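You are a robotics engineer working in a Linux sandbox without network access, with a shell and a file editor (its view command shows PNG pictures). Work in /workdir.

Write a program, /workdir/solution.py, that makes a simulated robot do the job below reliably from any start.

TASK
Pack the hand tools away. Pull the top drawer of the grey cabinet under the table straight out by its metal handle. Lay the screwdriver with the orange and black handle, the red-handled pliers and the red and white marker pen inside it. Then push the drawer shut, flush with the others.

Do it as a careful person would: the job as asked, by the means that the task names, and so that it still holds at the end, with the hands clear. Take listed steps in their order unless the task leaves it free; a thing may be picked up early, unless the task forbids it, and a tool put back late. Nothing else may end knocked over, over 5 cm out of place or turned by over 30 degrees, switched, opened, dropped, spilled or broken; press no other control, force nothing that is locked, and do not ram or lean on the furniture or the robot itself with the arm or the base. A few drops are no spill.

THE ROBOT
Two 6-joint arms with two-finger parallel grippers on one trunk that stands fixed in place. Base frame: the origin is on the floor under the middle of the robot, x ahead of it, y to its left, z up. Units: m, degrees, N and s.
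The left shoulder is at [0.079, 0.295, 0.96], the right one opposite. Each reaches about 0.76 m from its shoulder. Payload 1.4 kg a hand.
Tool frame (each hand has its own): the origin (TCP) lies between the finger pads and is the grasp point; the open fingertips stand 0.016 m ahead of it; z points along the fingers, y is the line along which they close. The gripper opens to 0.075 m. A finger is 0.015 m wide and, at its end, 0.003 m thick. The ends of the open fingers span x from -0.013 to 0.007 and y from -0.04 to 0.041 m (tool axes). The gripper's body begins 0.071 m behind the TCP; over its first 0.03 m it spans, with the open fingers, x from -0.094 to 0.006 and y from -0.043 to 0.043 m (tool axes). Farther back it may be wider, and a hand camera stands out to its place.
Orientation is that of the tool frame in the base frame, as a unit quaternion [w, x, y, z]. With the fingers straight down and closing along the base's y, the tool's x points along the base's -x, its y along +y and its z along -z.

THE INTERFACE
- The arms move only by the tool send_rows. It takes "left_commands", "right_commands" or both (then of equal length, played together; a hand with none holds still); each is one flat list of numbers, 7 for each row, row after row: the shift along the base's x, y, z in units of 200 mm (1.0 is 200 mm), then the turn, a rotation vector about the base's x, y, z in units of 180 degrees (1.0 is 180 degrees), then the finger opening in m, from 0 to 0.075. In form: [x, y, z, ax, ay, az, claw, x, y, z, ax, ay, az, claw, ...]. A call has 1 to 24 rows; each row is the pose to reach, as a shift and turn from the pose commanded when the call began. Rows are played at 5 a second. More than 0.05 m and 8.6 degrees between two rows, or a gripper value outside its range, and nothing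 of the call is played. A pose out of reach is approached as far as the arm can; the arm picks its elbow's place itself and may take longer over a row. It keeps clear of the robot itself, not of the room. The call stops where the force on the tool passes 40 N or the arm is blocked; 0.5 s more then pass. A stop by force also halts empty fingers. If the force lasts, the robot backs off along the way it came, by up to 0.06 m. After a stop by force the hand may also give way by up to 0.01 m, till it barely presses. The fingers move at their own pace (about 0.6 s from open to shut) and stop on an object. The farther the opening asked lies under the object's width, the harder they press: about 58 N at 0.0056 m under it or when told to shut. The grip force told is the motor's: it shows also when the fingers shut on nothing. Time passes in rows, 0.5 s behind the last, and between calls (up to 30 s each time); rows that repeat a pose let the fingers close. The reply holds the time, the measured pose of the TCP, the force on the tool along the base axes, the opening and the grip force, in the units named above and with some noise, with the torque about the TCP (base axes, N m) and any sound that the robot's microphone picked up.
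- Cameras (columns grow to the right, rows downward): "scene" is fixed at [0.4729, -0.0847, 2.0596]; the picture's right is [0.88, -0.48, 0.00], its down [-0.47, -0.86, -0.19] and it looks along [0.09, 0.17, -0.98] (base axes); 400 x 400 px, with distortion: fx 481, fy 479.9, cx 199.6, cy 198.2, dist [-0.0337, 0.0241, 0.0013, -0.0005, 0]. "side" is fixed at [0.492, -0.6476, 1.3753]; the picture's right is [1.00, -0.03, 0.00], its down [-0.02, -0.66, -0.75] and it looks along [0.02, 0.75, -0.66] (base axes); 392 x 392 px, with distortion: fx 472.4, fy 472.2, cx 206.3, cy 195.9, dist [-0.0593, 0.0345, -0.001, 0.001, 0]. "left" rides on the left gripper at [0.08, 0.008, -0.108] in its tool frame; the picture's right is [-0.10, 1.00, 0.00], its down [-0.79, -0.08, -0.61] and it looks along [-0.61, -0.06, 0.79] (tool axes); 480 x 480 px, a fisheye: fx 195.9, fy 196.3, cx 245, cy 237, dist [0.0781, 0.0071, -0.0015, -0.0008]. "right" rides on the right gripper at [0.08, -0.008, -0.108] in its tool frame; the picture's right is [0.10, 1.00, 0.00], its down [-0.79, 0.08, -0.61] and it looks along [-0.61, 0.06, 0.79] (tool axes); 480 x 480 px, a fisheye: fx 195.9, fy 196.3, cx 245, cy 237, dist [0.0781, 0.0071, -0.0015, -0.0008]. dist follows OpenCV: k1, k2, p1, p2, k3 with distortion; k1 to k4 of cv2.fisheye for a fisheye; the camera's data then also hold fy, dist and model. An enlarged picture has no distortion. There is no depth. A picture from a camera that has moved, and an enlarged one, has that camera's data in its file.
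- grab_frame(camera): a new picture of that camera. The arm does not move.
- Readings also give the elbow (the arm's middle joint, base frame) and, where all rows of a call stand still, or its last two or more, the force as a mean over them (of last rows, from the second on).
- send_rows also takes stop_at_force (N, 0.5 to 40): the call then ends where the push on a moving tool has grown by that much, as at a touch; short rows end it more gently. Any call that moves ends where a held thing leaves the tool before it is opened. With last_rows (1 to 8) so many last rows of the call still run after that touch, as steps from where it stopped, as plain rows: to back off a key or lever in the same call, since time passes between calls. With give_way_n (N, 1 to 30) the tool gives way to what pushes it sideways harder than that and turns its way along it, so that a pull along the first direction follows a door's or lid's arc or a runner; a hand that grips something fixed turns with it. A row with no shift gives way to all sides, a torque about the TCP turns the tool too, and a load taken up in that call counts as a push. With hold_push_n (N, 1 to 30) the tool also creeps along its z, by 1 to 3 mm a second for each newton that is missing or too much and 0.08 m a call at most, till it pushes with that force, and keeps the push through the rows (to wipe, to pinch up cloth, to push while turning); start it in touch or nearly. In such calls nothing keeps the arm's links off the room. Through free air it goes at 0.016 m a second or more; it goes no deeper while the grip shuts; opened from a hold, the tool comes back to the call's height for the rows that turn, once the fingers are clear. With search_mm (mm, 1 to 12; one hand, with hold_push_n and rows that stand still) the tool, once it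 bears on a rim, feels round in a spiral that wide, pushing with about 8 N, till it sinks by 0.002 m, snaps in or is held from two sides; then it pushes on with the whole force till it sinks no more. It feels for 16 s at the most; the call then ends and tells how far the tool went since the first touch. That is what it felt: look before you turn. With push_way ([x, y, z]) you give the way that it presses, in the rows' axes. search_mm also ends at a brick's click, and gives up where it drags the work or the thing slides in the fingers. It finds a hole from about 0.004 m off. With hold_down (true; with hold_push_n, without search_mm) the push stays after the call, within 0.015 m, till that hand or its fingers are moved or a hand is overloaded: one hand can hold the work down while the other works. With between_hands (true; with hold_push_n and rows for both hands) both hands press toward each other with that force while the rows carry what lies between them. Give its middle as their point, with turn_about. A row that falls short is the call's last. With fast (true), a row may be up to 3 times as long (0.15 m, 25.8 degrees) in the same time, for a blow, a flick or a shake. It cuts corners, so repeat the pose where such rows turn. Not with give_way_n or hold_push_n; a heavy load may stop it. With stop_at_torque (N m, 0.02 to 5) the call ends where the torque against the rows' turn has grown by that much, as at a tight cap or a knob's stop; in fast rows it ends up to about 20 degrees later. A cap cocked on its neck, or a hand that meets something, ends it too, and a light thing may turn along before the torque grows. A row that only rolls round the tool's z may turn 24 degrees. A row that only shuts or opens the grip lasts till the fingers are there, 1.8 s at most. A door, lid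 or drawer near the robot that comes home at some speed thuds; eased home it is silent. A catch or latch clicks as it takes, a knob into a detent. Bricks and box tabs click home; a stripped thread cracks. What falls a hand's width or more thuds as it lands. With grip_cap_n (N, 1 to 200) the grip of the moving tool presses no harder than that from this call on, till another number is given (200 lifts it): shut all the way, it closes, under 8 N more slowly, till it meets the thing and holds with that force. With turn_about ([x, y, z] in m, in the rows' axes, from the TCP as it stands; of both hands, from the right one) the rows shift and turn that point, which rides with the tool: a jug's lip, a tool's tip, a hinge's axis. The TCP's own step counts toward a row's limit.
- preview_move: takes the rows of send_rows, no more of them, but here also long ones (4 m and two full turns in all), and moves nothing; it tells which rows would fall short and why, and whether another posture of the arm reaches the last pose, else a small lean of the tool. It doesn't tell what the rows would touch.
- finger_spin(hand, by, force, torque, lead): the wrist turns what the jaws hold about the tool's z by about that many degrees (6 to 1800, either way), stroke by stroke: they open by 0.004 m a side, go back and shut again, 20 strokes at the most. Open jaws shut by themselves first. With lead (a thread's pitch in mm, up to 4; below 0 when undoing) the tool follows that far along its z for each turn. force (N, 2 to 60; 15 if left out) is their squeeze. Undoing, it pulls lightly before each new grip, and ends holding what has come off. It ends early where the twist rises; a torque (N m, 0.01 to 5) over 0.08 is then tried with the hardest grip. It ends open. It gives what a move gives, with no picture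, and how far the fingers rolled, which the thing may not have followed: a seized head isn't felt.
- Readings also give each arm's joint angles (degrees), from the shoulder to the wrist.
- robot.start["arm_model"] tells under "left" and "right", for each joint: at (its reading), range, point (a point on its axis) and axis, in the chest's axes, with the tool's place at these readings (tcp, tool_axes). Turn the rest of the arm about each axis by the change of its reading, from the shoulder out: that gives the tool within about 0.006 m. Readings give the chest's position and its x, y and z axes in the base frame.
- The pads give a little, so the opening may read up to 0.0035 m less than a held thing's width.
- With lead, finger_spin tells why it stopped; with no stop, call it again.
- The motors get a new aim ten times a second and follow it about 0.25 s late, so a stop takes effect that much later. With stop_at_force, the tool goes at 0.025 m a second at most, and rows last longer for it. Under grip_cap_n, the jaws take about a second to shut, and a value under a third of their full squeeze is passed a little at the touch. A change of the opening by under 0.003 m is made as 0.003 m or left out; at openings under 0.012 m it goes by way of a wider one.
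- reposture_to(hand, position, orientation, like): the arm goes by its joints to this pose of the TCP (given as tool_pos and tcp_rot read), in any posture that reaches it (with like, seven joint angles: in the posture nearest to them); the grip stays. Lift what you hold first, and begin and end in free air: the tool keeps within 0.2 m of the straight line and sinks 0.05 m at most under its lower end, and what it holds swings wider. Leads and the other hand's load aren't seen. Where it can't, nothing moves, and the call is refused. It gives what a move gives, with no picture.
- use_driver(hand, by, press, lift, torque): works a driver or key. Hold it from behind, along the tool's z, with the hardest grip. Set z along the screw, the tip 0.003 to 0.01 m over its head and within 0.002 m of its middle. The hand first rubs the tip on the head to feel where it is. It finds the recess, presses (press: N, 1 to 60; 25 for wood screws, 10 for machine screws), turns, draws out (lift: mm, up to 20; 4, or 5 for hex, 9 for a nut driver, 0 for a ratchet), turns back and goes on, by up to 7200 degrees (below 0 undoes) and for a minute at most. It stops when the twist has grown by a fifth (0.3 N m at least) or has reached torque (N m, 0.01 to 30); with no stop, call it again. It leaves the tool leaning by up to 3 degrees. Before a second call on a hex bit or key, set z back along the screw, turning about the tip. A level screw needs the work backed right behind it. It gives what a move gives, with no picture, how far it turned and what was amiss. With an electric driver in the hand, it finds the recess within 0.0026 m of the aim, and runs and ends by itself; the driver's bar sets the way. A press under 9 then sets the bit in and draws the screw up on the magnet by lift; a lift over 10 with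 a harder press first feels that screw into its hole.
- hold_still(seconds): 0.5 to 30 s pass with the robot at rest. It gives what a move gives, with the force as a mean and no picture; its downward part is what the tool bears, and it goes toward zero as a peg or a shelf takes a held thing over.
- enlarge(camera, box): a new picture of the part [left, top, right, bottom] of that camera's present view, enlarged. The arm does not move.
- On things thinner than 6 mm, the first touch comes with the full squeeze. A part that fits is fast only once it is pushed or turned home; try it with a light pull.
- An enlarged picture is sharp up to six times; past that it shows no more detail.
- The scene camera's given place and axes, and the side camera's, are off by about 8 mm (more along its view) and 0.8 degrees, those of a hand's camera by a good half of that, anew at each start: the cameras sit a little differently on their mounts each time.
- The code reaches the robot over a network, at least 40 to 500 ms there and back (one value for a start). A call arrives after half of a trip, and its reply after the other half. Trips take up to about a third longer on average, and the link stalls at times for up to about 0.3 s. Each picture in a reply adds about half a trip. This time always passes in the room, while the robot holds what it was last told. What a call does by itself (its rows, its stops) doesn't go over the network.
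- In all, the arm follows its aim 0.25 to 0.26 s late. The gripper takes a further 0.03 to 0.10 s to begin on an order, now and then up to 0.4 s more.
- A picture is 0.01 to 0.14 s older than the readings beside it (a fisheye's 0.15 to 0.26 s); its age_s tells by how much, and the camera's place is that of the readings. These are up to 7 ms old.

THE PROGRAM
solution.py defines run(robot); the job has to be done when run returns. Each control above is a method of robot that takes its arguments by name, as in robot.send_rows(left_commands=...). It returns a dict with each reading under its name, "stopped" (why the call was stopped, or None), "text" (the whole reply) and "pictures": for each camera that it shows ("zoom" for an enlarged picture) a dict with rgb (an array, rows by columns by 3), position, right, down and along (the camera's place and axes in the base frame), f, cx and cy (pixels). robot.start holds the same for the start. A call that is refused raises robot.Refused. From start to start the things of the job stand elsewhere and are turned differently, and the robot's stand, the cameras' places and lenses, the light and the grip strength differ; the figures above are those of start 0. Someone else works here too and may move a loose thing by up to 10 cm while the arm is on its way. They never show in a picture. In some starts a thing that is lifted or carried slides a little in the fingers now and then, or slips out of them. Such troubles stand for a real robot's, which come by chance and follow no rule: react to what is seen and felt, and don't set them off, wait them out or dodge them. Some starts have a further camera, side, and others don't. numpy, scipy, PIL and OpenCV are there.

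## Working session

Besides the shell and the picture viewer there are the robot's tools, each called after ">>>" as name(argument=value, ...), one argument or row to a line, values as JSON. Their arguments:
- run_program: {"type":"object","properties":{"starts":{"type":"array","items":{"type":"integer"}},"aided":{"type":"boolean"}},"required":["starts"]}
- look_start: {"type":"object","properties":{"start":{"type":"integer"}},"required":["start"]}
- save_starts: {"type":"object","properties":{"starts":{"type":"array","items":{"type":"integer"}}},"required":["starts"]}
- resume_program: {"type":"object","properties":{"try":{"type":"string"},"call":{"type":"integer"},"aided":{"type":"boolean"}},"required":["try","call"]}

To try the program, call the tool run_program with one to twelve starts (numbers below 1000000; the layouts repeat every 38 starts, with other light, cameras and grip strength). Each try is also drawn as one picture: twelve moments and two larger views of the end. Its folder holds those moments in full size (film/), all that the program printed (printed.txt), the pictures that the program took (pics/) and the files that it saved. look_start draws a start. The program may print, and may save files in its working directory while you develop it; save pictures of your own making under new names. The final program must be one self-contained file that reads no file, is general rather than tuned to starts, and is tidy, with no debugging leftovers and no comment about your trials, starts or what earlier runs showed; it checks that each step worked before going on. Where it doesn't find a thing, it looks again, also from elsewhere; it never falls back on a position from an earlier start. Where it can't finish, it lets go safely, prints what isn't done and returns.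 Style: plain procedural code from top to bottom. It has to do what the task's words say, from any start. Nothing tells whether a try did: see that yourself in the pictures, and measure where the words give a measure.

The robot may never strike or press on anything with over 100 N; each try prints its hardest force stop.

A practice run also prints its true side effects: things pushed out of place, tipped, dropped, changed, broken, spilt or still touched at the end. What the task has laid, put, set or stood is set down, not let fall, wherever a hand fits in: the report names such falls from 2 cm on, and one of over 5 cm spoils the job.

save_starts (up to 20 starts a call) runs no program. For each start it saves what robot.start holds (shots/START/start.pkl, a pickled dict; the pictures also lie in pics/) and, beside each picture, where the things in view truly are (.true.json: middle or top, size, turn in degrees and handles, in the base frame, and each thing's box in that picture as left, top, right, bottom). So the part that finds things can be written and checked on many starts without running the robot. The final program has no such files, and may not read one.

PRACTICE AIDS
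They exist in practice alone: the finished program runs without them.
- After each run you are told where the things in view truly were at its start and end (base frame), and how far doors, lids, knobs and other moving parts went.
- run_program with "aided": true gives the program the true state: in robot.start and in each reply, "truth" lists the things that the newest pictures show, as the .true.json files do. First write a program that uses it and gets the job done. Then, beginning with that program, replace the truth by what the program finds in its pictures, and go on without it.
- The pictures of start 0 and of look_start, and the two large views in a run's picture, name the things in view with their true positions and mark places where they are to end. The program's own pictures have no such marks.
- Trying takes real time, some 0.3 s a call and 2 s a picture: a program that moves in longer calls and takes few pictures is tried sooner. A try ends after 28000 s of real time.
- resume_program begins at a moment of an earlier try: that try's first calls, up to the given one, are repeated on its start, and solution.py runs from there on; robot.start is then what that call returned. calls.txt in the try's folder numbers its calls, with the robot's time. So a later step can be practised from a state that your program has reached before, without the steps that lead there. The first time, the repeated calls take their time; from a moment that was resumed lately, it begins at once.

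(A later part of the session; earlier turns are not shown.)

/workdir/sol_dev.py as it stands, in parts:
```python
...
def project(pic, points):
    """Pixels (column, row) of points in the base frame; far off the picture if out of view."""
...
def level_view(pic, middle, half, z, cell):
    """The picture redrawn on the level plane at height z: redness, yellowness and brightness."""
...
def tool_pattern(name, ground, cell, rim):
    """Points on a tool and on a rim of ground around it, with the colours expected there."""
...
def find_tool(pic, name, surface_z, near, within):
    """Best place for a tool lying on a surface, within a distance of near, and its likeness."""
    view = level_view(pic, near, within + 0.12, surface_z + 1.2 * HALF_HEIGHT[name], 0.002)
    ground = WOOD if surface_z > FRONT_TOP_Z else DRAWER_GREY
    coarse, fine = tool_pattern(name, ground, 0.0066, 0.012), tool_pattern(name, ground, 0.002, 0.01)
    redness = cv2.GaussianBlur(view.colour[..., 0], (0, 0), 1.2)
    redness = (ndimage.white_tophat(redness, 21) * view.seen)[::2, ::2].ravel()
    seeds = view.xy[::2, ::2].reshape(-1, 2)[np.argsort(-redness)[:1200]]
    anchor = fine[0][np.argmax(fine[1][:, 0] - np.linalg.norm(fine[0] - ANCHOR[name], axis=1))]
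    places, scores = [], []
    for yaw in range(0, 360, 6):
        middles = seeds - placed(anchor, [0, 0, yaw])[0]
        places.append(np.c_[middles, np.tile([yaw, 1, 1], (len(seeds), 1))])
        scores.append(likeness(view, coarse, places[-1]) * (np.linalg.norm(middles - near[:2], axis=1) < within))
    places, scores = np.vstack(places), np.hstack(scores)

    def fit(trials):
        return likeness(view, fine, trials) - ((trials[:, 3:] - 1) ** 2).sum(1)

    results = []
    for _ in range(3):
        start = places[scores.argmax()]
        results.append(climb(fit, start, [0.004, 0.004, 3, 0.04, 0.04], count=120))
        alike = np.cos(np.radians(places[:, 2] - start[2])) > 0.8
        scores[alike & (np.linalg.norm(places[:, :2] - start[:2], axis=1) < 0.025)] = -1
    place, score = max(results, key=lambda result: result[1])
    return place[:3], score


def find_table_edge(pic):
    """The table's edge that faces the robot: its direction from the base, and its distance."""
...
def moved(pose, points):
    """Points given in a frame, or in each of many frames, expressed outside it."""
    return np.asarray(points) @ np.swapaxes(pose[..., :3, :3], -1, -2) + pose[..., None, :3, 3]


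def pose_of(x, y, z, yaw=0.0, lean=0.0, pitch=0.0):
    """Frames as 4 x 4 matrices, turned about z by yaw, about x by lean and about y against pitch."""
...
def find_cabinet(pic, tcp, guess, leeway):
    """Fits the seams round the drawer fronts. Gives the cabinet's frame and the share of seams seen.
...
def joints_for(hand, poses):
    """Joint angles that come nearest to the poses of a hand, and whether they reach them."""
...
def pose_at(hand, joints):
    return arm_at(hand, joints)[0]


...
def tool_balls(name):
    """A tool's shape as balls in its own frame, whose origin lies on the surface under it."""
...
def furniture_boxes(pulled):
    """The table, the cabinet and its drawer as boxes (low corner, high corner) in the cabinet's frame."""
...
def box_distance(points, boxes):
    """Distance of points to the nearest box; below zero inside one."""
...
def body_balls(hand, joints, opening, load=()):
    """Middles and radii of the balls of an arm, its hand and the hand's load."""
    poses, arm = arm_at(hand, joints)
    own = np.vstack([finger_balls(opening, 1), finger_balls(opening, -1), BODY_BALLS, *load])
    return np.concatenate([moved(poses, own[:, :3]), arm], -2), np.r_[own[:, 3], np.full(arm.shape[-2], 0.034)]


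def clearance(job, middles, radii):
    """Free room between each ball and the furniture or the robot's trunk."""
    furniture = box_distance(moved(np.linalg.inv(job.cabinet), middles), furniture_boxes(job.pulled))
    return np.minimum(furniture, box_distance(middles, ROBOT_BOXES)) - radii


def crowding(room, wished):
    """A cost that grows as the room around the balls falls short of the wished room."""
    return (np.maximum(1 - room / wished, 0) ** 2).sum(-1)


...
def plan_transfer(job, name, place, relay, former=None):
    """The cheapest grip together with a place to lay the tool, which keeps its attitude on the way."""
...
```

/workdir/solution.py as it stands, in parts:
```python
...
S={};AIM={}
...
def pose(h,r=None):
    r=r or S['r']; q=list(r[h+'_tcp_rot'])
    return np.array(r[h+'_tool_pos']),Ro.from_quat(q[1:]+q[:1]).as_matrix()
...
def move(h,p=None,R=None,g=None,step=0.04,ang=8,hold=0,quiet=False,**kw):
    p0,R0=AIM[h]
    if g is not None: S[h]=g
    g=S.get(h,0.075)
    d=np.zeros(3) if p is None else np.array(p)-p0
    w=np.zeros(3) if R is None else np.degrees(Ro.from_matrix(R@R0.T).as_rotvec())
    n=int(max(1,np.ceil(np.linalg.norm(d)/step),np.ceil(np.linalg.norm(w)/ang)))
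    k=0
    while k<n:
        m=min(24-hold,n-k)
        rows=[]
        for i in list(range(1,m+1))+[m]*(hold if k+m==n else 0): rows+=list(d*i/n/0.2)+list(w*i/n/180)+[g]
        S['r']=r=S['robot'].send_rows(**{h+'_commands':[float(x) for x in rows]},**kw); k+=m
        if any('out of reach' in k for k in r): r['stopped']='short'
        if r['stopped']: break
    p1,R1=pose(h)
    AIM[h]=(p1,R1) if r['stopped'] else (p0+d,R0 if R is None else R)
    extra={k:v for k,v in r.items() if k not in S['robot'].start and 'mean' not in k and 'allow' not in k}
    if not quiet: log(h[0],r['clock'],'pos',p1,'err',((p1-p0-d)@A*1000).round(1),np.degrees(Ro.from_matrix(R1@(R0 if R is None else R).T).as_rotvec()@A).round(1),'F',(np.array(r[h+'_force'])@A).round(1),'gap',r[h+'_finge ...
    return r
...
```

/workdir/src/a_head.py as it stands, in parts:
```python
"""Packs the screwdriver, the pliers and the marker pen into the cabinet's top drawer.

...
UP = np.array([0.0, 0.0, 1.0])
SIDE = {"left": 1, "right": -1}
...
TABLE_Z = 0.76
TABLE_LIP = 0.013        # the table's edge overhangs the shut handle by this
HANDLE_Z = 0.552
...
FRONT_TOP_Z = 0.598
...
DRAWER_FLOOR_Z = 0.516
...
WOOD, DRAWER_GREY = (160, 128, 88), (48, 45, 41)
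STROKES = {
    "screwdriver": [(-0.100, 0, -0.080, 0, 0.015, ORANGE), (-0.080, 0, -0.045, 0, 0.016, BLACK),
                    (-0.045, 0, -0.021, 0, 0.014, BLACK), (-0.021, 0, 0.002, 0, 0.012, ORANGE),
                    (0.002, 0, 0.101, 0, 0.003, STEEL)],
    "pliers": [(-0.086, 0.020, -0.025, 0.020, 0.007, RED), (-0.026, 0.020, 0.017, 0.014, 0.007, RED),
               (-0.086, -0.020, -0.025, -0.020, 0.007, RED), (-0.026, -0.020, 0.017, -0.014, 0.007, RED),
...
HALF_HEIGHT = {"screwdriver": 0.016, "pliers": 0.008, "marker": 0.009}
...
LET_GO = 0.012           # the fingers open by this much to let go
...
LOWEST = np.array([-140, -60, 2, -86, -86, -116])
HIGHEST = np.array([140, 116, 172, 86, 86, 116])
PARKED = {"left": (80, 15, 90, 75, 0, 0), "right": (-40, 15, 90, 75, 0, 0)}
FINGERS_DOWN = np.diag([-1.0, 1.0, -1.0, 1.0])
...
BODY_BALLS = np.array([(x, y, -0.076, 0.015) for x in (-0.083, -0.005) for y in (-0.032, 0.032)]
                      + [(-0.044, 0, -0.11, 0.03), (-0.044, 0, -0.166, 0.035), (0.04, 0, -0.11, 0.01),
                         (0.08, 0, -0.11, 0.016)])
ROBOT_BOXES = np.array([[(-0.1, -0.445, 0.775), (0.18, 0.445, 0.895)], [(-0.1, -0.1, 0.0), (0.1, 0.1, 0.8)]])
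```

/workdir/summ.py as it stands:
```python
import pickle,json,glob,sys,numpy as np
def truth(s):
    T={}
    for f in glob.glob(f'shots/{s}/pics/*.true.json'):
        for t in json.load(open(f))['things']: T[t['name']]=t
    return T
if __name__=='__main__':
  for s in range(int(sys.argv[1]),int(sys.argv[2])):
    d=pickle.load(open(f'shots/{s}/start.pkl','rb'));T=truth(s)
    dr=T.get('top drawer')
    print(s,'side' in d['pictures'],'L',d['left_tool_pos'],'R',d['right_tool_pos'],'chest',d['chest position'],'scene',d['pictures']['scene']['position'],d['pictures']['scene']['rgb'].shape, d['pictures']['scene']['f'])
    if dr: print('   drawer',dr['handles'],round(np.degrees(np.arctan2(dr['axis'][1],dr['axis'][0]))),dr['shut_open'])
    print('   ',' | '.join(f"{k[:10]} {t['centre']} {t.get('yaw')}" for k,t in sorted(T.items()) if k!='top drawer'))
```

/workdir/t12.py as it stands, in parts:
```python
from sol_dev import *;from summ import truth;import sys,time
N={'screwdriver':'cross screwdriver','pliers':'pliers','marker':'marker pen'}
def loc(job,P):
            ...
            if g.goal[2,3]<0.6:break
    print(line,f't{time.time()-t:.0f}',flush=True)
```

```bash
cd /workdir; cat > src/e_move.py <<'E'


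# ---------------------------------------------------------------- moving

def read_pose(job, hand):
    pose = pose_of(*job.reading[f"{hand}_tool_pos"])
    pose[:3, :3] = Rotation.from_quat(np.roll(job.reading[f"{hand}_tcp_rot"], -1)).as_matrix()
    return pose


def tcp_of(job, hand):
    return np.array(job.reading[f"{hand}_tool_pos"])


def gap_of(job, hand):
    return job.reading[f"{hand}_finger_gap"]


def shifted(pose, shift):
    return pose_of(*shift) @ pose


def turn_between(start, end):
    """Rotation vector, in degrees about the base's axes, from one pose to another."""
    return Rotation.from_matrix(end[..., :3, :3] @ np.swapaxes(start[..., :3, :3], -1, -2)).as_rotvec(degrees=True)


def evened(hand, path, step):
    """A path of joint angles, spaced anew so that the hand goes at most a step or 6 degrees at a time."""
    poses = pose_at(hand, path)
    lengths = np.maximum(np.linalg.norm(np.diff(poses[:, :3, 3], axis=0), axis=1) / step,
                         np.linalg.norm(turn_between(poses[:-1], poses[1:]), axis=1) / 6)
    gone = np.r_[0, np.cumsum(lengths + 1e-9)]
    marks = np.linspace(0, gone[-1], int(gone[-1]) + 2)
    return np.stack([np.interp(marks, gone, joint) for joint in path.T], -1)


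def play(job, hand, path, step, rest=0, **options):
    """Takes a hand along a path of joint angles and lets it rest for some rows. False if it was stopped."""
    poses = pose_at(hand, np.vstack([evened(hand, path, step)[1:]] + [path[-1]] * rest))
    for part in np.split(poses, range(24, len(poses), 24)):
        rows = np.c_[(part - job.aim[hand])[:, :3, 3] / 0.2, turn_between(job.aim[hand], part) / 180,
                     np.full(len(part), job.opening[hand])]
        job.reading = job.robot.send_rows(**{f"{hand}_commands": rows.ravel().tolist()}, **options)
        if job.reading["stopped"] or "out of reach" in job.reading["text"]:
            job.aim[hand] = read_pose(job, hand)
            return False
        job.aim[hand] = part[-1]
    return True


def straight_path(hand, start, end):
    """Joint angles along a straight line, the hand turning the way round that its wrist allows."""
    shares, turn, paths = np.linspace(0, 1, 40)[:, None], turn_between(start, end), []
    angle = np.linalg.norm(turn)
    for way_round in [turn, turn * (1 - 360 / angle)] if angle > 60 else [turn]:
        poses = start + shares[..., None] * (end - start)
        poses[:, :3, :3] = Rotation.from_rotvec(shares * way_round, degrees=True).as_matrix() @ start[:3, :3]
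        paths.append(joints_for(hand, poses)[0])
    return min(paths, key=lambda path: abs(np.diff(path, axis=0)).max())


def reach(job, hand, pose, step=SLOW, **options):
    return play(job, hand, straight_path(hand, job.aim[hand], pose), step, **options)


def nudge(job, hand, shift, **options):
    return reach(job, hand, shifted(job.aim[hand], shift), **options)


def set_fingers(job, hand, opening, **options):
    job.opening[hand] = min(opening, 0.075)
    return reach(job, hand, job.aim[hand], rest=5, **options)


def settle(job, hand, pose):
    """Goes to a pose, and aims past it for as long as friction keeps the hand off it."""
    reach(job, hand, pose)
    for _ in range(3):
        miss = pose[:3, 3] - tcp_of(job, hand)
        if np.linalg.norm(miss) > 0.003:
            nudge(job, hand, np.clip(miss, -0.005, 0.005))


def cleared(job, hand, path, load):
    """Bends a path of joint angles away from whatever it passes closely, leaving its ends in place."""
    path = evened(hand, path, 0.012)
    index = np.arange(len(path))[:, None]
    freedom = np.minimum(1, np.minimum(index, index[::-1]) / 5)
    probes = np.vstack([np.zeros(6), 0.2 * np.eye(6)])
    for _ in range(60):
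        costs = crowding(clearance(job, *body_balls(hand, path[:, None] + probes, job.opening[hand], load)), 0.03)
        slope = np.clip((costs[:, 1:] - costs[:, :1]) / 0.2, -1, 1)
        path = np.clip(path - 0.5 * freedom * ndimage.gaussian_filter1d(slope * freedom, 2, axis=0), LOWEST, HIGHEST)
        path = joints_for(hand, pose_at(hand, path))[0]
    room = clearance(job, *body_balls(hand, path, job.opening[hand], load)).min(1)
    if room.min() < min(0, room[0], room[-1]) - 0.005:
        raise RuntimeError(f"the {hand} arm has no clear way")
    return path


def travel(job, hand, *poses):
    """Swings an empty hand through the poses by its joints, starting anew if it is stopped on the way."""
    corners = joints_for(hand, np.array([job.aim[hand], *poses]))[0]
    path = np.vstack([np.linspace(start, end, 60) for start, end in zip(corners, corners[1:])])
    for _ in range(3):
        path = cleared(job, hand, path, [])
        if play(job, hand, path, BRISK):
            return
        now = joints_for(hand, job.aim[hand])[0]
        ahead = min(abs(path - now).max(1).argmin() + 4, len(path) - 1)
        path = np.vstack([np.linspace(now, path[ahead], 20), path[ahead:]])
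    raise RuntimeError(f"the {hand} arm is blocked")


def carry(job, hand, poses, load):
    """Takes a hand along straight lines through the poses. False if it was stopped on the way."""
    poses = [job.aim[hand], *poses]
    path = np.vstack([straight_path(hand, start, end) for start, end in zip(poses, poses[1:])])
    return play(job, hand, cleared(job, hand, path, load), STEADY)


def park(job, hand):
    """Takes a hand to its own side, out of the other's way and out of the cameras' view."""
    pose = pose_at(hand, PARKED[hand])
    if not np.allclose(job.aim[hand], pose, atol=0.005):
        travel(job, hand, shifted(job.aim[hand], UP * np.clip(0.9 - job.aim[hand][2, 3], 0, 0.1)), pose)


def feel_down(job, hand, goal, way):
    """Lowers a hand along a way through the goal until it bears on something.

    The force readings are mostly friction, so a touch is told by the hand's no longer sinking.
    Gives the height over the goal at which it came to rest.
    """
    reach(job, hand, shifted(goal, -0.025 * way))
    stalls = 0
    for _ in range(16):
        miss = goal[:3, 3] - tcp_of(job, hand)
        steering = np.clip(0.6 * (miss - way * miss[2] / way[2]), -0.004, 0.004)
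        before = tcp_of(job, hand)[2]
        nudge(job, hand, -0.005 * UP if stalls else 0.005 * way / -way[2] + steering)
        stalls = stalls + 1 if before - tcp_of(job, hand)[2] < 0.002 else 0
        if stalls >= (2 if before - goal[2, 3] < 0.012 else 4):
            break
    return tcp_of(job, hand)[2] - goal[2, 3]
E
cat > src/f_job.py <<'E'


# ---------------------------------------------------------------- looking

def look(job, camera):
    """A new picture. That of a hand's camera tells under "shown" which pixels the hand leaves free."""
    if camera in SIDE:
        job.reading = job.robot.hold_still(seconds=0.5)
    pic = dict(job.robot.grab_frame(camera=camera)["pictures"][camera])
    if camera in SIDE:
        pic["shown"] = np.ones(pic["rgb"].shape[:2], np.uint8)
        for side in (-1, 1):
            finger = (FINGER_CORNERS + [0, gap_of(job, camera) / 2, 0]) * [1, side, 1]
            pixels = np.int32(project(pic, moved(read_pose(job, camera), finger)))
            cv2.fillConvexPoly(pic["shown"], cv2.convexHull(pixels), 0)
            pic["shown"][pixels[:, 1].max():] = 0
        pic["shown"] = cv2.erode(pic["shown"], np.ones((13, 13), np.uint8))
    return pic


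def note_clutter(job, pic, name, place, half):
    """Notes what lies on the table around a tool, as points of another colour than the wood."""
    view = level_view(pic, place[:2, 3], half, TABLE_Z + 0.008, 0.004)
    points = np.dstack([view.xy, np.full(view.seen.shape, TABLE_Z + 0.012)])
    on_table = (view.seen > 0) & (moved(np.linalg.inv(job.cabinet), points)[..., 0] < -0.03)
    hue = view.colour[..., :2]
    odd = np.linalg.norm(hue - np.median(hue[on_table], axis=0), axis=-1) > 0.16 if on_table.any() else False
    points = points[ndimage.binary_opening(on_table & odd, np.ones((2, 2)))]
    balls = tool_balls(name)
    own = np.linalg.norm(points[:, None] - moved(place, balls[:, :3]), axis=-1) < balls[:, 3] + 0.018
    job.table_things = points[~own.any(1)]


def mind_clutter(job, name):
    """Sets what a hand has to keep clear of while it handles one tool."""
    laid = []
    for other, place in job.packed.items():
        outline = tool_pattern(other, WOOD, 0.004, 0.0)[0]
        laid += [moved(place, np.insert(outline, 2, HALF_HEIGHT[other], axis=1))] * (other != name)
    job.clutter = cKDTree(np.vstack([job.table_things, *laid]))


def survey(job, name):
    """Looks for a tool on the table with the fixed cameras. Gives its place, or None."""
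    for hand in SIDE:
        park(job, hand)
    middle = moved(job.cabinet, [(-0.25, -0.2, 0)])[0]
    for camera in ("scene", "side"):
        if camera in job.robot.start["pictures"]:
            pic = look(job, camera)
            place, score = find_tool(pic, name, TABLE_Z, middle, 0.55)
            if score > 0.55:
                note_clutter(job, pic, name, place, 0.6)
                return place
    return None


# ---------------------------------------------------------------- the drawer

def handle_pose(job, pulled):
    """The right hand's pose on the bar: slanted under the table while the drawer is in, upright when out."""
    return job.cabinet @ pose_of(pulled, 0, HANDLE_Z, 90, np.interp(pulled, (0, 0.1, 0.3), (52, 28, 10))) @ FINGERS_DOWN


def drawer_out(job):
    """How far the drawer is out, as read from the hand that holds its bar."""
    return moved(np.linalg.inv(job.cabinet), [tcp_of(job, "right")])[0, 0]


def locate_cabinet(job):
    """Finds the table's edge from above, and then the cabinet under it with the right hand's camera."""
    length, heading, distance = find_table_edge(look(job, "scene"))
    for along in (0.0, 0.2, -0.15):
        edge = pose_of(distance / np.cos(np.radians(heading)), 0, 0, heading + 180)
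        job.cabinet = edge @ pose_of(-TABLE_LIP, along, 0)
        travel(job, "right", job.cabinet @ pose_of(0.17, 0.04, 0.63, 90, 30) @ FINGERS_DOWN)
        cabinet, share = find_cabinet(look(job, "right"), tcp_of(job, "right"), job.cabinet, (0.025, 0.08, 0.008))
        if share > 0.55:
            job.cabinet = cabinet
            return
    raise RuntimeError("the cabinet was not found")


def grip_handle(job):
    """Takes hold of the top drawer's bar with the right hand."""
    for _ in range(3):
        job.opening["right"] = 0.045
        travel(job, "right", handle_pose(job, job.pulled) @ pose_of(0, 0, -0.06))
        if job.pulled < 0.01:
            cabinet, share = find_cabinet(look(job, "right"), tcp_of(job, "right"), job.cabinet, (0.012, 0.012, 0.008))
            if share < 0.6:
                continue
            job.cabinet = cabinet
        settle(job, "right", handle_pose(job, job.pulled))
        set_fingers(job, "right", 0.0, grip_cap_n=15)
        if 0.007 < gap_of(job, "right") < 0.018:
            return
        release_handle(job)
    raise RuntimeError("the drawer's handle could not be gripped")


def release_handle(job):
    set_fingers(job, "right", 0.04, grip_cap_n=200)
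    reach(job, "right", job.aim["right"] @ pose_of(0, 0, -0.07))


def slide_drawer(job, to, step):
    """Draws or pushes the held bar along the runners."""
    start = moved(np.linalg.inv(job.cabinet), [job.aim["right"][:3, 3]])[0, 0]
    poses = shifted(handle_pose(job, np.linspace(start, to, 40)), (job.aim["right"] - handle_pose(job, start))[:3, 3])
    play(job, "right", joints_for("right", np.array([job.aim["right"], *poses]))[0], step)
    job.pulled = drawer_out(job)


def open_drawer(job):
    grip_handle(job)
    job.shut_at = drawer_out(job)
    slide_drawer(job, 0.31, SLOW)
    release_handle(job)


def shut_drawer(job):
    park(job, "left")
    grip_handle(job)
    slide_drawer(job, 0.02, SLOW)
    slide_drawer(job, job.shut_at - 0.02, 0.003)
    slide_drawer(job, job.pulled - 0.004, SLOW)
    release_handle(job)


# ---------------------------------------------------------------- the tools

def way_down(pose):
    """The steepest way down that keeps a thing between the fingers."""
    way = pose[:3, 1] * pose[2, 1] - UP
    return way / np.linalg.norm(way)


def approach(job, name, place, relay):
    """Brings a hand over a tool and corrects the plan by what its camera sees. Gives plan and place."""
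    plan = None
    for height in (0.09, 0.05, 0.05, 0.05, 0.05):
        mind_clutter(job, name)
        plan = plan_transfer(job, name, place, relay, plan)
        if plan is None:
            break
        park(job, "left" if plan.hand == "right" else "right")
        job.opening[plan.hand] = 0.075
        travel(job, plan.hand, shifted(place @ plan.hold, -height * way_down(place @ plan.hold)))
        pic = look(job, plan.hand)
        seen, score = find_tool(pic, name, place[2, 3], place[:2, 3], 0.15)
        if score < 0.55:
            break
        steady = np.linalg.norm((seen - place)[:3, 3]) < 0.012 and np.linalg.norm(turn_between(place, seen)) < 6
        place = seen
        if steady and height < 0.09:
            return plan, place
    return None, place


def pick_up(job, plan, place):
    """Grips a tool and lifts it. False if the fingers came up empty."""
    hand, pose = plan.hand, place @ plan.hold
    way, rise = way_down(pose), pose[2, 1]
    set_fingers(job, hand, plan.opening)
    spare = (plan.opening - plan.width) / 2
    feel_down(job, hand, pose @ pose_of(0, spare * np.clip(rise, -0.45, 0.45), 0), way)
    job.opening[hand] = 0.0
    nudge(job, hand, way * spare * abs(rise), step=0.003, rest=6)
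    nudge(job, hand, 0.04 * UP)
    return gap_of(job, hand) > 0.005


def way_into_drawer(job, plan, load):
    """The hand's poses from over the table's edge down to just over the tool's place in the drawer."""
    pose = np.linalg.inv(job.cabinet) @ plan.goal @ plan.hold
    balls = np.vstack([BODY_BALLS, load])
    out = max(0, TABLE_LIP + 0.03 - (moved(pose, balls[:, :3])[:, 0] - balls[:, 3]).min())
    high = TABLE_Z + CARRY_HEIGHT - DRAWER_FLOOR_Z
    shifts = [(-0.05 - pose[0, 3], 0, high), (out, 0, high), (out, 0, 0.13), (0, 0, 0.04)]
    return [job.cabinet @ shifted(pose, shift) for shift in shifts]


def lay_down(job, name, plan):
    """Carries the held tool to its goal, over table and drawer only, and sets it down there."""
    hand, pose, load = plan.hand, plan.goal @ plan.hold, tool_balls(name)
    load[:, :3] = moved(np.linalg.inv(plan.hold), load[:, :3])
    way = way_into_drawer(job, plan, load) if plan.goal[2, 3] < FRONT_TOP_Z else [shifted(pose, CARRY_HEIGHT * UP)]
    if not carry(job, hand, [shifted(job.aim[hand], UP * (way[0] - job.aim[hand])[2, 3]), *way], [load]):
        raise RuntimeError("carry stopped")
    feel_down(job, hand, pose, -UP)
    held = gap_of(job, hand) > 0.005
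    nudge(job, hand, 0.006 * UP)
    set_fingers(job, hand, gap_of(job, hand) + LET_GO)
    reach(job, hand, shifted(pose, -0.04 * way_down(pose)))
    travel(job, hand, *way[-2:0:-1], shifted(way[min(1, len(way) - 1)], 0.03 * UP))
    return held


def pack_tool(job, name):
    relay = True
    for _ in range(6):
        place = survey(job, name)
        if place is None:
            return False
        plan, place = approach(job, name, place, relay)
        if plan is not None and pick_up(job, plan, place) and lay_down(job, name, plan):
            if plan.goal[2, 3] < FRONT_TOP_Z:
                job.packed[name] = plan.goal
                return True
            relay = False
    return False


def run(robot):
    job = SimpleNamespace(robot=robot, reading=robot.start, cabinet=pose_of(0, 0, 0, 180), pulled=0.0, packed={},
                          opening={hand: 0.075 for hand in SIDE})
    job.aim = {hand: read_pose(job, hand) for hand in SIDE}
    for hand in SIDE:
        park(job, hand)
    locate_cabinet(job)
    open_drawer(job)
    for name in STROKES:
        pack_tool(job, name)
    shut_drawer(job)
    park(job, "right")
E
python3 - <<'E'
s=open('src/a_head.py').read()
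s+='''FINGER_CORNERS = np.array([(0.007, 0, 0.016), (0.007, 0.004, 0.016), (-0.013, 0, 0.01), (0.007, 0.03, -0.055),
                           (0.007, 0, -0.055), (-0.094, 0, -0.045), (-0.094, 0.02, -0.045)])

SLOW, STEADY, BRISK = 0.012, 0.02, 0.032    # metres to a row
CARRY_HEIGHT = 0.06
'''
open('src/a_head.py','w').write(s)
s=open('src/b_see.py').read().replace("    return place[:3], score\n","    return pose_of(place[0], place[1], surface_z, place[2]), score\n")
open('src/b_see.py','w').write(s)
E
cat > src/z_dev.py <<'E'


# ---- dev wrapper
import pickle as _pk, time as _tm, traceback as _tb
np.set_printoptions(precision=1, suppress=True, linewidth=220)
_D = SimpleNamespace(n=0, truth={}, job=None, pic=None, depth=0)
_N = {'screwdriver': 'cross screwdriver', 'pliers': 'pliers', 'marker': 'marker pen'}
def _log(*a):
    with open('log.txt', 'a') as f: print(*a, file=f)
def _fmt(v):
    if isinstance(v, np.ndarray) and v.shape == (4, 4):
        return f"<{v[0,3]:.3f},{v[1,3]:.3f},{v[2,3]:.3f},{np.degrees(np.arctan2(v[1,0],v[0,0])):.0f}>"
    if isinstance(v, SimpleNamespace):
        if hasattr(v, 'robot'): _D.job = v; return ''
        if hasattr(v, 'hold'): return f"[{' '.join(str(k) for k in v.key)} {v.cost:.1f}/{getattr(v,'total',0):.1f} goal{_fmt(np.linalg.inv(_D.job.cabinet)@v.goal)}]"
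        return 'ns'
    if isinstance(v, dict): return 'pic'
    if isinstance(v, (tuple, list)): return '(' + ' '.join(_fmt(x) for x in v) + ')'
    if isinstance(v, (float, np.floating)): return f'{v:.3f}'
    if isinstance(v, np.ndarray): return _fmt(v.tolist()) if v.size <= 6 else 'arr'
    return str(v)
class _Spy:
    def __init__(s, r): s.r = r; s.start = r.start; s.Refused = r.Refused; s.note(r.start)
    def note(s, r):
        for t in r.get('truth', []): _D.truth[t['name']] = t
    def __getattr__(s, k):
        def f(**kw):
            r = getattr(s.r, k)(**kw); _D.n += 1; s.note(r)
            if k == 'send_rows':
                h = 'left' if 'left_commands' in kw else 'right'; rows = np.reshape(kw[h + '_commands'], (-1, 7))
                aim = _D.job.aim[h][:3, 3] + rows[-1, :3] * .2; p = np.array(r[h + '_tool_pos'])
                extra = {a: b for a, b in r.items() if a not in s.start and 'mean' not in a and 'allow' not in a}
                _log(f"      .{_D.n} {h[0]}{len(rows)} t{r['clock']}", p * 1000, 'lag', (p - aim) * 1000, 'F', np.array(r[h + '_force']), 'gap', r[h + '_finger_gap'], r[h + '_grip_force'], np.delete(r[h + '_joint angles'], 2).round().astype(int))
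                if r['stopped'] or extra: _log('!!', _D.n, r['stopped'] or '', extra or '')
            return r
        return f
def _wrap(name):
    g = globals()[name]
    def f(*a, **kw):
        args = ' '.join(_fmt(x) for x in a)
        r = g(*a, **kw); more = ''
        if name == 'look':
            _pk.dump(dict(pic=r, reading=_D.job.reading, truth=dict(_D.truth), cabinet=_D.job.cabinet, pulled=_D.job.pulled), open(f'p{_D.n:03d}_{a[1]}.pkl', 'wb')); return r
        if name == 'find_tool' and _N[a[1]] in _D.truth:
            t = _D.truth[_N[a[1]]]; more = 'ERR' + _fmt(np.linalg.inv(pose_of(*t['centre'], t.get('yaw', 0))) @ r[0])
        if name == 'find_cabinet' and 'H' in _D.truth: more = 'ERR' + _fmt(np.linalg.inv(_D.truth['H']) @ r[0])
        if name == 'slide_drawer': more = _fmt(_D.job.pulled)
        _log(_D.n, name, args, '->', _fmt(r), more); return r
    globals()[name] = f
for _n in ('look find_tool find_cabinet find_drawer find_table_edge plan_transfer feel_down pick_up lay_down pack_tool grip_handle slide_drawer').split():
    if _n in globals(): _wrap(_n)
_read_pose = read_pose
def read_pose(job, hand):
    _D.job = job; return _read_pose(job, hand)
_run = run
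def run(robot):
    spy = _Spy(robot); t = _tm.process_time()
    if 'top drawer' in _D.truth: _D.truth['H'] = pose_of(*_D.truth['top drawer']['handles'][0][:2], 0, -135)
    try: _run(spy)
    except Exception: _log(_tb.format_exc()); print(_tb.format_exc()[-400:])
    _log('cpu', round(_tm.process_time() - t), 'calls', _D.n)
E
cat > build.sh <<'E'
#!/bin/bash
cd /workdir; cat src/[a-y]*.py > sol_dev.py
if [ "$1" = final ]; then cp sol_dev.py solution.py; else cat sol_dev.py src/z_dev.py > solution.py; fi
python3 -m py_compile solution.py
E
chmod +x build.sh; mv src/b2_cab.py src/b_see2.py; ls src; ./build.sh; grep -n "^def \|^# ---" sol_dev.py | head -20
cat > mock.py <<'E'
"""kinematic mock with truth perception"""
import sys,time,pickle,traceback
import sol_dev as S
from sol_dev import *
from summ import truth
N={'screwdriver':'cross screwdriver','pliers':'pliers','marker':'marker pen'}
class Refused(Exception): pass
class Mock:
    Refused=Refused
    def __init__(s,n,rng=None):
        s.start=pickle.load(open(f'shots/{n}/start.pkl','rb'));T=truth(n);H=T['top drawer']['handles'][0]
        s.cab=pose_of(H[0],H[1],0,-135);s.P={k:pose_of(*T[N[k]]['centre'][:2],TABLE_Z,T[N[k]]['yaw']) for k in N}
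        if rng:
            for k in N:
                while True:
                    p=shifted(s.P[k],[*rng.uniform(-.07,.07,2),0])@pose_of(0,0,0,rng.uniform(-180,180) if k!='pliers' else rng.uniform(-30,30))
                    if (np.linalg.inv(s.cab)@p)[0,3]<-0.04 and np.hypot(p[0,3]-.06,p[1,3]-.3)<0.715 and p[0,3]>0.22: break
                s.P[k]=p
        s.r=dict(s.start);s.r['stopped']=None;s.r['text']=''
        s.pose={h:read_pose(SimpleNamespace(reading=s.r),h) for h in SIDE};s.held={};s.pulled=0.;s.worst=(1,'');s.calls=0;s.rows=0;s.self=(1,'');s.over=(0,'');s.jump=(0,'')
    def hold_still(s,seconds): return dict(s.r)
    def grab_frame(s,camera): return dict(pictures=s.start['pictures'])
    def enlarge(s,camera,box): return dict(pictures=dict(zoom=s.start['pictures'][camera]))
    def send_rows(s,left_commands=None,right_commands=None,**kw):
        h='left' if left_commands else 'right';rows=np.reshape(left_commands or right_commands,(-1,7));assert len(rows)<=24
        s.calls+=1;s.rows+=len(rows)
        d=np.diff(np.vstack([np.zeros(7),rows]),axis=0)
        assert np.linalg.norm(d[:,:3],axis=1).max()*.2<0.05 and np.linalg.norm(d[:,3:6],axis=1).max()*180<8.6,(np.linalg.norm(d[:,:3],axis=1).max()*.2,np.linalg.norm(d[:,3:6],axis=1).max()*180)
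        p0=s.pose[h];where='/'.join(f.name for f in traceback.extract_stack()[2:-2])
        for row in rows:
            p=shifted(p0,row[:3]*.2);p[:3,:3]=Rotation.from_rotvec(row[3:6]*np.pi).as_matrix()@p0[:3,:3]
            s.jump=max(s.jump,(round(abs(joints_for(h,p)[0]-joints_for(h,s.pose[h])[0]).max()),where));s.pose[h]=p
            L=np.linalg.inv(s.cab)@p;g=row[6]
            if g==0 and h not in s.held:
                if np.linalg.norm(L[:3,3]-[s.pulled,0,HANDLE_Z])<0.02: s.held[h]=('bar',None)
                for k in N:
                    if np.linalg.norm(moved(s.P[k],tool_balls(k)[:,:3])-p[:3,3],axis=1).min()<0.04: s.held[h]=(k,None)
            if g>0: s.held.pop(h,None)
            if h in s.held: g={'bar':.012,'marker':.018,'pliers':.015,'screwdriver':.03}[s.held[h][0]]
            floor=TABLE_Z if L[0,3]<TABLE_LIP and L[2,3]>0.7 else DRAWER_FLOOR_Z
            low=moved(p,[(x,y*g/2,.016) for x in(-.005,.006) for y in(-1,1)])[:,2].min()
            p=shifted(p,UP*max(0,floor-low));load=[]
            if h in s.held:
                k,rel=s.held[h]
                if k=='bar':
                    s.pulled=float(np.clip(L[0,3],0,.315));p=shifted(p,s.cab[:3,0]*(s.pulled-L[0,3]))
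                else:
                    if rel is None or low<floor: rel=np.linalg.inv(p)@shifted(s.P[k],UP*(floor-s.P[k][2,3]));s.held[h]=(k,rel)
                    s.P[k]=p@rel;b=tool_balls(k);b[:,:3]=moved(rel,b[:,:3]);b[:,3]-=0.004;load=[b]
                    c=(np.linalg.inv(s.cab)@s.P[k])[:3,3]
                    if c[0]>0: s.over=max(s.over,(round(max(abs(c[1]),c[0]-s.pulled+0.16),3),k))
            q,ok=joints_for(h,p);m,r=body_balls(h,q,g,load)
            c=box_distance(moved(np.linalg.inv(s.cab),m),furniture_boxes(s.pulled))-r
            s.worst=min(s.worst,(round(c.min(),3),f'b{c.argmin()} '+where));c=box_distance(m,ROBOT_BOXES)-r
            s.self=min(s.self,(round(c.min(),3),f'b{c.argmin()} '+where))
        s.r[h+'_tool_pos']=p[:3,3].tolist();s.r[h+'_tcp_rot']=np.roll(Rotation.from_matrix(p[:3,:3]).as_quat(),1).tolist();s.r[h+'_finger_gap']=g
        return dict(s.r)
def one(n,rng=None):
    m=Mock(n,rng)
    S.find_table_edge=lambda pic:(0.6,45.,-m.cab[:3,3]@m.cab[:3,0]-TABLE_LIP+(rng.uniform(-.035,.035) if rng else 0))
    S.find_cabinet=lambda *a:(m.cab,0.8)
    S.find_tool=lambda pic,name,z,near,within:(m.P[name],0.8*(abs(m.P[name][2,3]-z)<0.05))
    def nc(job,pic,name,place,half):
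        job.table_things=np.vstack([moved(m.P[k],np.insert(tool_pattern(k,WOOD,0.004,0)[0],2,.012,axis=1)) for k in N if k!=name])
    S.note_clutter=nc;t=time.time();err=''
    try: S.run(m)
    except Exception as e: err=repr(e)+'/'.join(f.name for f in traceback.extract_tb(e.__traceback__)[2:])
    f=lambda w:f'{w[0]} {w[1]}'
    print(n,'in' if all(p[2,3]<.6 for p in m.P.values()) else 'NOT',round(m.pulled,3),m.calls,m.rows,'room',f(m.worst) if m.worst[0]<0.003 else '','self',f(m.self) if m.self[0]<0.005 else '','over',f(m.over) if m.over[0]>0.07 else '','jump',f(m.jump) if m.jump[0]>15 else '',err,f't{time.time()-t:.0f}',flush=True)
if __name__=='__main__':
    rng=np.random.default_rng(int(sys.argv[3])) if len(sys.argv)>3 else None
    for n in range(int(sys.argv[1]),38,int(sys.argv[2])): one(n,rng)
E
python3 mock.py 0 2 > v/1.txt & python3 mock.py 1 2 >v/2.txt; wait; sort -n v/1.txt v/2.txt
```

```text
a_head.py
b_see.py
b_see2.py
c_arm.py
d_plan.py
e_move.py
f_job.py
z_dev.py
87:# ---------------------------------------------------------------- seeing
89:def project(pic, points):
111:def sample(image, pixels):
116:def level_view(pic, middle, half, z, cell):
130:def climb(score, start, spread, count=300, rounds=6):
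142:def placed(points, places):
150:def tool_pattern(name, ground, cell, rim):
165:def likeness(view, pattern, places):
178:def find_tool(pic, name, surface_z, near, within):
207:def find_table_edge(pic):
224:def moved(pose, points):
229:def pose_of(x, y, z, yaw=0.0, lean=0.0, pitch=0.0):
239:def find_cabinet(pic, tcp, guess, leeway):
273:# ---------------------------------------------------------------- the arms' geometry
275:def joints_for(hand, poses):
296:def arm_at(hand, joints):
319:def pose_at(hand, joints):
323:def finger_balls(opening, side):
327:def tool_balls(name):
337:def furniture_boxes(pulled):
0 in 0.0 110 688 room 0.0 b30 run/pack_tool/lay_down/feel_down/nudge/reach self  over  jump   t9
1 in 0.0 110 714 room 0.0 b30 run/pack_tool/lay_down/feel_down/nudge/reach self  over  jump   t9
2 in 0.0 109 706 room -0.0 b30 run/pack_tool/lay_down/feel_down/nudge/reach self  over  jump   t9
3 in 0.0 109 700 room 0.0 b30 run/pack_tool/lay_down/feel_down/nudge/reach self  over 0.071 pliers jump   t9
4 in 0.0 108 686 room 0.0 b30 run/pack_tool/lay_down/feel_down/nudge/reach self  over  jump 17 run/pack_tool/lay_down/carry  t8
5 in 0.0 111 711 room -0.0 b30 run/pack_tool/lay_down/feel_down/nudge/reach self -0.021 b28 run/pack_tool/pick_up/nudge/reach over  jump   t9
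6 in 0.0 160 843 room 0.0 b30 run/pack_tool/lay_down/feel_down/nudge/reach self  over  jump   t12
7 in 0.0 109 690 room 0.0 b30 run/pack_tool/lay_down/feel_down/nudge/reach self -0.004 b28 run/open_drawer/release_handle/reach over  jump   t10
8 in 0.0 105 664 room -0.0 b30 run/pack_tool/lay_down/feel_down/nudge/reach self  over  jump   t9
9 in 0.0 108 675 room -0.0 b30 run/pack_tool/lay_down/feel_down/nudge/reach self  over  jump   t9
10 in 0.0 133 751 room 0.0 b30 run/pack_tool/lay_down/feel_down/nudge/reach self  over  jump   t10
11 in 0.0 109 709 room 0.0 b30 run/pack_tool/lay_down/feel_down/nudge/reach self  over  jump   t9
12 in 0.0 107 680 room -0.0 b30 run/pack_tool/lay_down/feel_down/nudge/reach self  over  jump   t9
13 in 0.0 111 712 room -0.0 b30 run/pack_tool/lay_down/feel_down/nudge/reach self  over  jump   t10
14 in 0.0 131 742 room -0.0 b30 run/pack_tool/lay_down/feel_down/nudge/reach self  over  jump   t10
15 in 0.0 109 729 room 0.0 b30 run/pack_tool/lay_down/feel_down/nudge/reach self  over  jump   t10
16 in 0.0 107 695 room 0.0 b30 run/pack_tool/lay_down/feel_down/nudge/reach self  over  jump   t8
17 in 0.0 110 714 room 0.0 b30 run/pack_tool/lay_down/feel_down/nudge/reach self  over  jump   t8
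18 in 0.0 110 723 room 0.0 b30 run/pack_tool/lay_down/feel_down/nudge/reach self  over  jump   t8
19 in 0.0 110 698 room -0.0 b30 run/pack_tool/lay_down/feel_down/nudge/reach self  over  jump   t8
20 in 0.0 111 709 room 0.0 b30 run/pack_tool/lay_down/feel_down/nudge/reach self  over  jump   t9
21 in 0.0 110 689 room 0.0 b30 run/pack_tool/lay_down/feel_down/nudge/reach self  over  jump   t8
22 in 0.0 114 740 room 0.0 b30 run/pack_tool/lay_down/feel_down/nudge/reach self -0.038 b28 run/open_drawer/release_handle/reach over  jump   t9
23 in 0.0 108 693 room -0.0 b30 run/pack_tool/lay_down/feel_down/nudge/reach self  over  jump   t9
24 in 0.0 109 711 room -0.0 b30 run/pack_tool/lay_down/feel_down/nudge/reach self  over  jump   t8
25 in 0.0 110 717 room 0.0 b30 run/pack_tool/lay_down/feel_down/nudge/reach self  over  jump   t8
26 in 0.0 109 714 room 0.0 b30 run/pack_tool/lay_down/feel_down/nudge/reach self  over  jump   t8
27 in 0.0 109 701 room -0.0 b30 run/pack_tool/lay_down/feel_down/nudge/reach self  over  jump   t8
28 in 0.0 111 720 room 0.0 b30 run/pack_tool/lay_down/feel_down/nudge/reach self  over  jump   t9
29 in 0.0 110 728 room 0.0 b30 run/pack_tool/lay_down/feel_down/nudge/reach self  over  jump   t8
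30 in 0.0 111 710 room 0.0 b30 run/pack_tool/lay_down/feel_down/nudge/reach self  over  jump   t9
31 in 0.0 111 706 room -0.0 b30 run/pack_tool/lay_down/feel_down/nudge/reach self 0.0 b9 run/pack_tool/pick_up/feel_down/nudge/reach over  jump   t9
32 in 0.0 111 700 room 0.0 b30 run/pack_tool/lay_down/feel_down/nudge/reach self  over  jump   t9
33 in 0.0 111 691 room -0.0 b30 run/pack_tool/lay_down/feel_down/nudge/reach self  over  jump   t9
34 in 0.0 109 686 room -0.0 b30 run/pack_tool/lay_down/feel_down/nudge/reach self  over  jump   t9
35 in 0.0 106 683 room -0.0 b30 run/pack_tool/lay_down/feel_down/nudge/reach self  over  jump   t8
36 in 0.0 110 701 room -0.0 b30 run/pack_tool/lay_down/feel_down/nudge/reach self  over  jump   t10
37 in 0.0 109 704 room 0.0 b30 run/pack_tool/lay_down/feel_down/nudge/reach self -0.039 b28 run/open_drawer/release_handle/reach over  jump   t9
```

```bash
cd /workdir; cat > t13.py <<'E'
from sol_dev import *
np.set_printoptions(precision=0,suppress=True,linewidth=200)
HS=[(0.509,0.057),(0.474,0.021),(0.544,0.021),(0.544,-0.049),(0.438,0.057),(0.474,-0.049),(0.403,0.092),(0.474,0.092),(0.403,0.021),(0.438,-0.014),(0.38,0.05),(0.57,0.04)]
leans=np.arange(-20,76,2)
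for pitch in (0,-15):
  print('pitch',pitch)
  for H in HS:
    line=f'{str(H):16}'
    for d in (-0.01,0.05,0.1,0.15,0.2,0.25,0.28,0.31):
        job=SimpleNamespace(cabinet=pose_of(*H,0,-135),pulled=d)
        P=job.cabinet@pose_of(d,0,HANDLE_Z,90,leans,pitch)@FINGERS_DOWN
        q,ok=joints_for('right',P);c=clearance(job,*body_balls('right',q,0.012));g=ok&(c[:,12:].min(1)>0.008)&(c.min(1)>0.005)
        line+=f' {leans[g].min():4d}..{leans[g].max():3d}' if g.any() else '      none'
    print(line)
E
python3 t13.py
```

```text
pitch 0
(0.509, 0.057)     42.. 74   22.. 74    6.. 70   -2.. 62   -2.. 54   -2.. 48   -2.. 46   -2.. 42
(0.474, 0.021)     42.. 74   22.. 70    6.. 62   -2.. 54   -2.. 48   -2.. 44   -2.. 28   -2.. 20
(0.544, 0.021)     42.. 72   22.. 74    6.. 74   -2.. 66   -2.. 60   -2.. 56   -2.. 54   -2.. 54
(0.544, -0.049)    42.. 74   22.. 74    4.. 74   -2.. 68   -2.. 66   -2.. 68   -2.. 70   -2.. 74
(0.438, 0.057)     42.. 74   22.. 66    6.. 58   -2.. 50   -2.. 44   -2.. 22   -2.. 14   -2..  8
(0.474, -0.049)    42.. 74   22.. 66    4.. 60   -2.. 56   -2.. 54   -2.. 60   -2.. 74   -2.. 24
(0.403, 0.092)     42.. 74   24.. 66    6.. 56   -2.. 42   -2.. 24   -2.. 10   -2..  4      none
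(0.474, 0.092)     42.. 74   22.. 74    6.. 66   -2.. 58   -2.. 50   -2.. 44   -2.. 28   -2.. 20
(0.403, 0.021)     42.. 68   22.. 58    6.. 50   -2.. 44   -2.. 22   -2.. 10   -2..  4      none
(0.438, -0.014)    42.. 72   22.. 62    6.. 54   -2.. 48   -2.. 44   -2.. 22   -2.. 16   -2..  8
(0.38, 0.05)       42.. 68   24.. 58    6.. 50   -2.. 28   -2.. 14   -2..  4      none      none
(0.57, 0.04)       44.. 64   22.. 74    8.. 74   -2.. 72   -2.. 66   -2.. 60   -2.. 58   -2.. 56
pitch -15
(0.509, 0.057)     42.. 68   22.. 74   12.. 74   12.. 72   12.. 66   12.. 62   12.. 62   12.. 64
(0.474, 0.021)     42.. 74   22.. 74   12.. 72   12.. 66   12.. 64   12.. 64   12.. 68   12.. 74
(0.544, 0.021)     48.. 64   22.. 74   12.. 74   12.. 74   12.. 74   12.. 72   12.. 74   12.. 74
(0.544, -0.049)    40.. 70   20.. 74   12.. 74   12.. 74   12.. 74   12.. 74   12.. 74   12.. 74
(0.438, 0.057)     44.. 74   24.. 74   12.. 66   12.. 58   12.. 54   12.. 50   12.. 44   12.. 24
(0.474, -0.049)    42.. 74   20.. 74   12.. 74   12.. 72   12.. 74   12.. 74   12.. 74   12.. 74
(0.403, 0.092)     44.. 74   24.. 70   12.. 62   12.. 54   12.. 46   12.. 24   12.. 16      none
(0.474, 0.092)     44.. 70   24.. 74   12.. 74   12.. 66   12.. 58   12.. 54   12.. 50   12.. 50
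(0.403, 0.021)     44.. 74   24.. 66   12.. 58   12.. 54   12.. 50   12.. 28   12.. 18   12.. 74
(0.438, -0.014)    42.. 74   22.. 72   12.. 66   12.. 62   12.. 64   12.. 74   12.. 74   12.. 74
(0.38, 0.05)       44.. 74   24.. 62   12.. 56   12.. 48   12.. 38   12.. 16      none      none
(0.57, 0.04)          none   34.. 70   18.. 74   12.. 74   12.. 74   12.. 74   12.. 74   12.. 74
```

```bash
cd /workdir; cat > t13.py <<'E'
from sol_dev import *
np.set_printoptions(precision=0,suppress=True,linewidth=200)
HS=[(0.474,0.021),(0.544,0.021),(0.438,0.057),(0.474,-0.049),(0.403,0.092),(0.403,0.021),(0.38,0.05)]
for pitch in (-10,-15,-20):
 for lean in (5,10,15):
  line=f'pitch {pitch} lean {lean}: '
  for H in HS:
    best=0
    for d in np.arange(0.2,0.316,0.005):
        job=SimpleNamespace(cabinet=pose_of(*H,0,-135),pulled=d)
        P=job.cabinet@pose_of(d,0,HANDLE_Z,90,lean,pitch)@FINGERS_DOWN@pose_of(0,0,[0,-0.04])
        q,ok=joints_for('right',P);m,r=body_balls('right',q,0.04);c=box_distance(m,ROBOT_BOXES)-r
        if c.min()>0: best=d
    line+=f' {best:.3f}'
  c=box_distance(moved(np.linalg.inv(job.cabinet),m),furniture_boxes(d))-r
  print(line,c[0].min().round(3),c[0].argmin())
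E
python3 t13.py
```

```text
pitch -10 lean 5:  0.315 0.315 0.315 0.315 0.315 0.315 0.290 0.0 3
pitch -10 lean 10:  0.315 0.315 0.315 0.315 0.300 0.305 0.265 0.006 3
pitch -10 lean 15:  0.315 0.315 0.315 0.315 0.275 0.280 0.245 0.011 3
pitch -15 lean 5:  0.315 0.315 0.315 0.315 0.315 0.315 0.305 -0.0 3
pitch -15 lean 10:  0.315 0.315 0.315 0.315 0.315 0.315 0.285 0.005 3
pitch -15 lean 15:  0.315 0.315 0.315 0.315 0.295 0.310 0.265 0.01 3
pitch -20 lean 5:  0.315 0.315 0.315 0.315 0.315 0.315 0.315 -0.001 3
pitch -20 lean 10:  0.315 0.315 0.315 0.315 0.315 0.315 0.310 0.003 13
pitch -20 lean 15:  0.315 0.315 0.315 0.315 0.315 0.315 0.290 0.008 13
```

```bash
cd /workdir; python3 - <<'E'
import re
s=open('src/e_move.py').read()
a=s.index('def travel(');b=s.index('def park(')
s=s[:a]+'''def follow(job, hand, path, step, load=()):
    """Goes along a cleared path, and on again if stopped on the way. Ends early if the load is lost."""
    for _ in range(3):
        path = cleared(job, hand, path, load)
        if play(job, hand, path, step) or (load and not holding(job, hand)):
            return
        now = joints_for(hand, job.aim[hand])[0]
        ahead = min(abs(path - now).max(1).argmin() + 4, len(path) - 1)
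        path = np.vstack([np.linspace(now, path[ahead], 20), path[ahead:]])
    raise RuntimeError(f"the {hand} arm is blocked")


def travel(job, hand, *poses):
    """Swings an empty hand through the poses by its joints."""
    corners = joints_for(hand, np.array([job.aim[hand], *poses]))[0]
    follow(job, hand, np.vstack([np.linspace(start, end, 60) for start, end in zip(corners, corners[1:])]), BRISK)


def carry(job, hand, load, *poses):
    """Takes a loaded hand through the poses along straight lines."""
    legs = [straight_path(hand, start, end) for start, end in zip([job.aim[hand], *poses], poses)]
    follow(job, hand, np.vstack(legs), STEADY, [load])


'''+s[b:]
s=s.replace('''def shifted(''','''def holding(job, hand):
    return job.opening[hand] == 0 and gap_of(job, hand) > 0.004


def shifted(''')
open('src/e_move.py','w').write(s)
s=open('src/f_job.py').read()
s=s.replace('''    return job.cabinet @ pose_of(pulled, 0, HANDLE_Z, 90, np.interp(pulled, (0, 0.1, 0.3), (52, 28, 10))) @ FINGERS_DOWN
''','''    lean, pitch = np.interp(pulled, (0, 0.1, 0.3), (52, 32, 10)), np.interp(pulled, (0, 0.3), (0, -18))
    return job.cabinet @ pose_of(pulled, 0, HANDLE_Z, 90, lean, pitch) @ FINGERS_DOWN
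''')
s=s.replace("pose_of(0, 0, -0.06))","pose_of(0, 0, -0.045))").replace("pose_of(0, 0, -0.07))","pose_of(0, 0, -0.045))")
s=s.replace('''    nudge(job, hand, 0.04 * UP)
    return gap_of(job, hand) > 0.005''','''    return holding(job, hand)''')
s=s.replace('''    if not carry(job, hand, [shifted(job.aim[hand], UP * (way[0] - job.aim[hand])[2, 3]), *way], [load]):
        raise RuntimeError("carry stopped")
    feel_down(job, hand, pose, -UP)
    held = gap_of(job, hand) > 0.005
''','''    carry(job, hand, load, shifted(job.aim[hand], UP * (way[0] - job.aim[hand])[2, 3]), *way)
    if not holding(job, hand):
        return False
    feel_down(job, hand, pose, -UP)
    held = holding(job, hand)
''')
open('src/f_job.py','w').write(s)
E
./build.sh; sed -i 's/m.worst\[0\]<0.003/m.worst[0]<-0.0005/' mock.py; for s in 5 22 37; do python3 mock.py $s 40; done
```

```text
5 in 0.0 109 699 room  self 0.0 b28 run/pack_tool/pick_up/nudge/reach over  jump   t10
22 in 0.0 110 724 room  self  over  jump   t9
37 in 0.0 108 688 room  self  over  jump   t9
```

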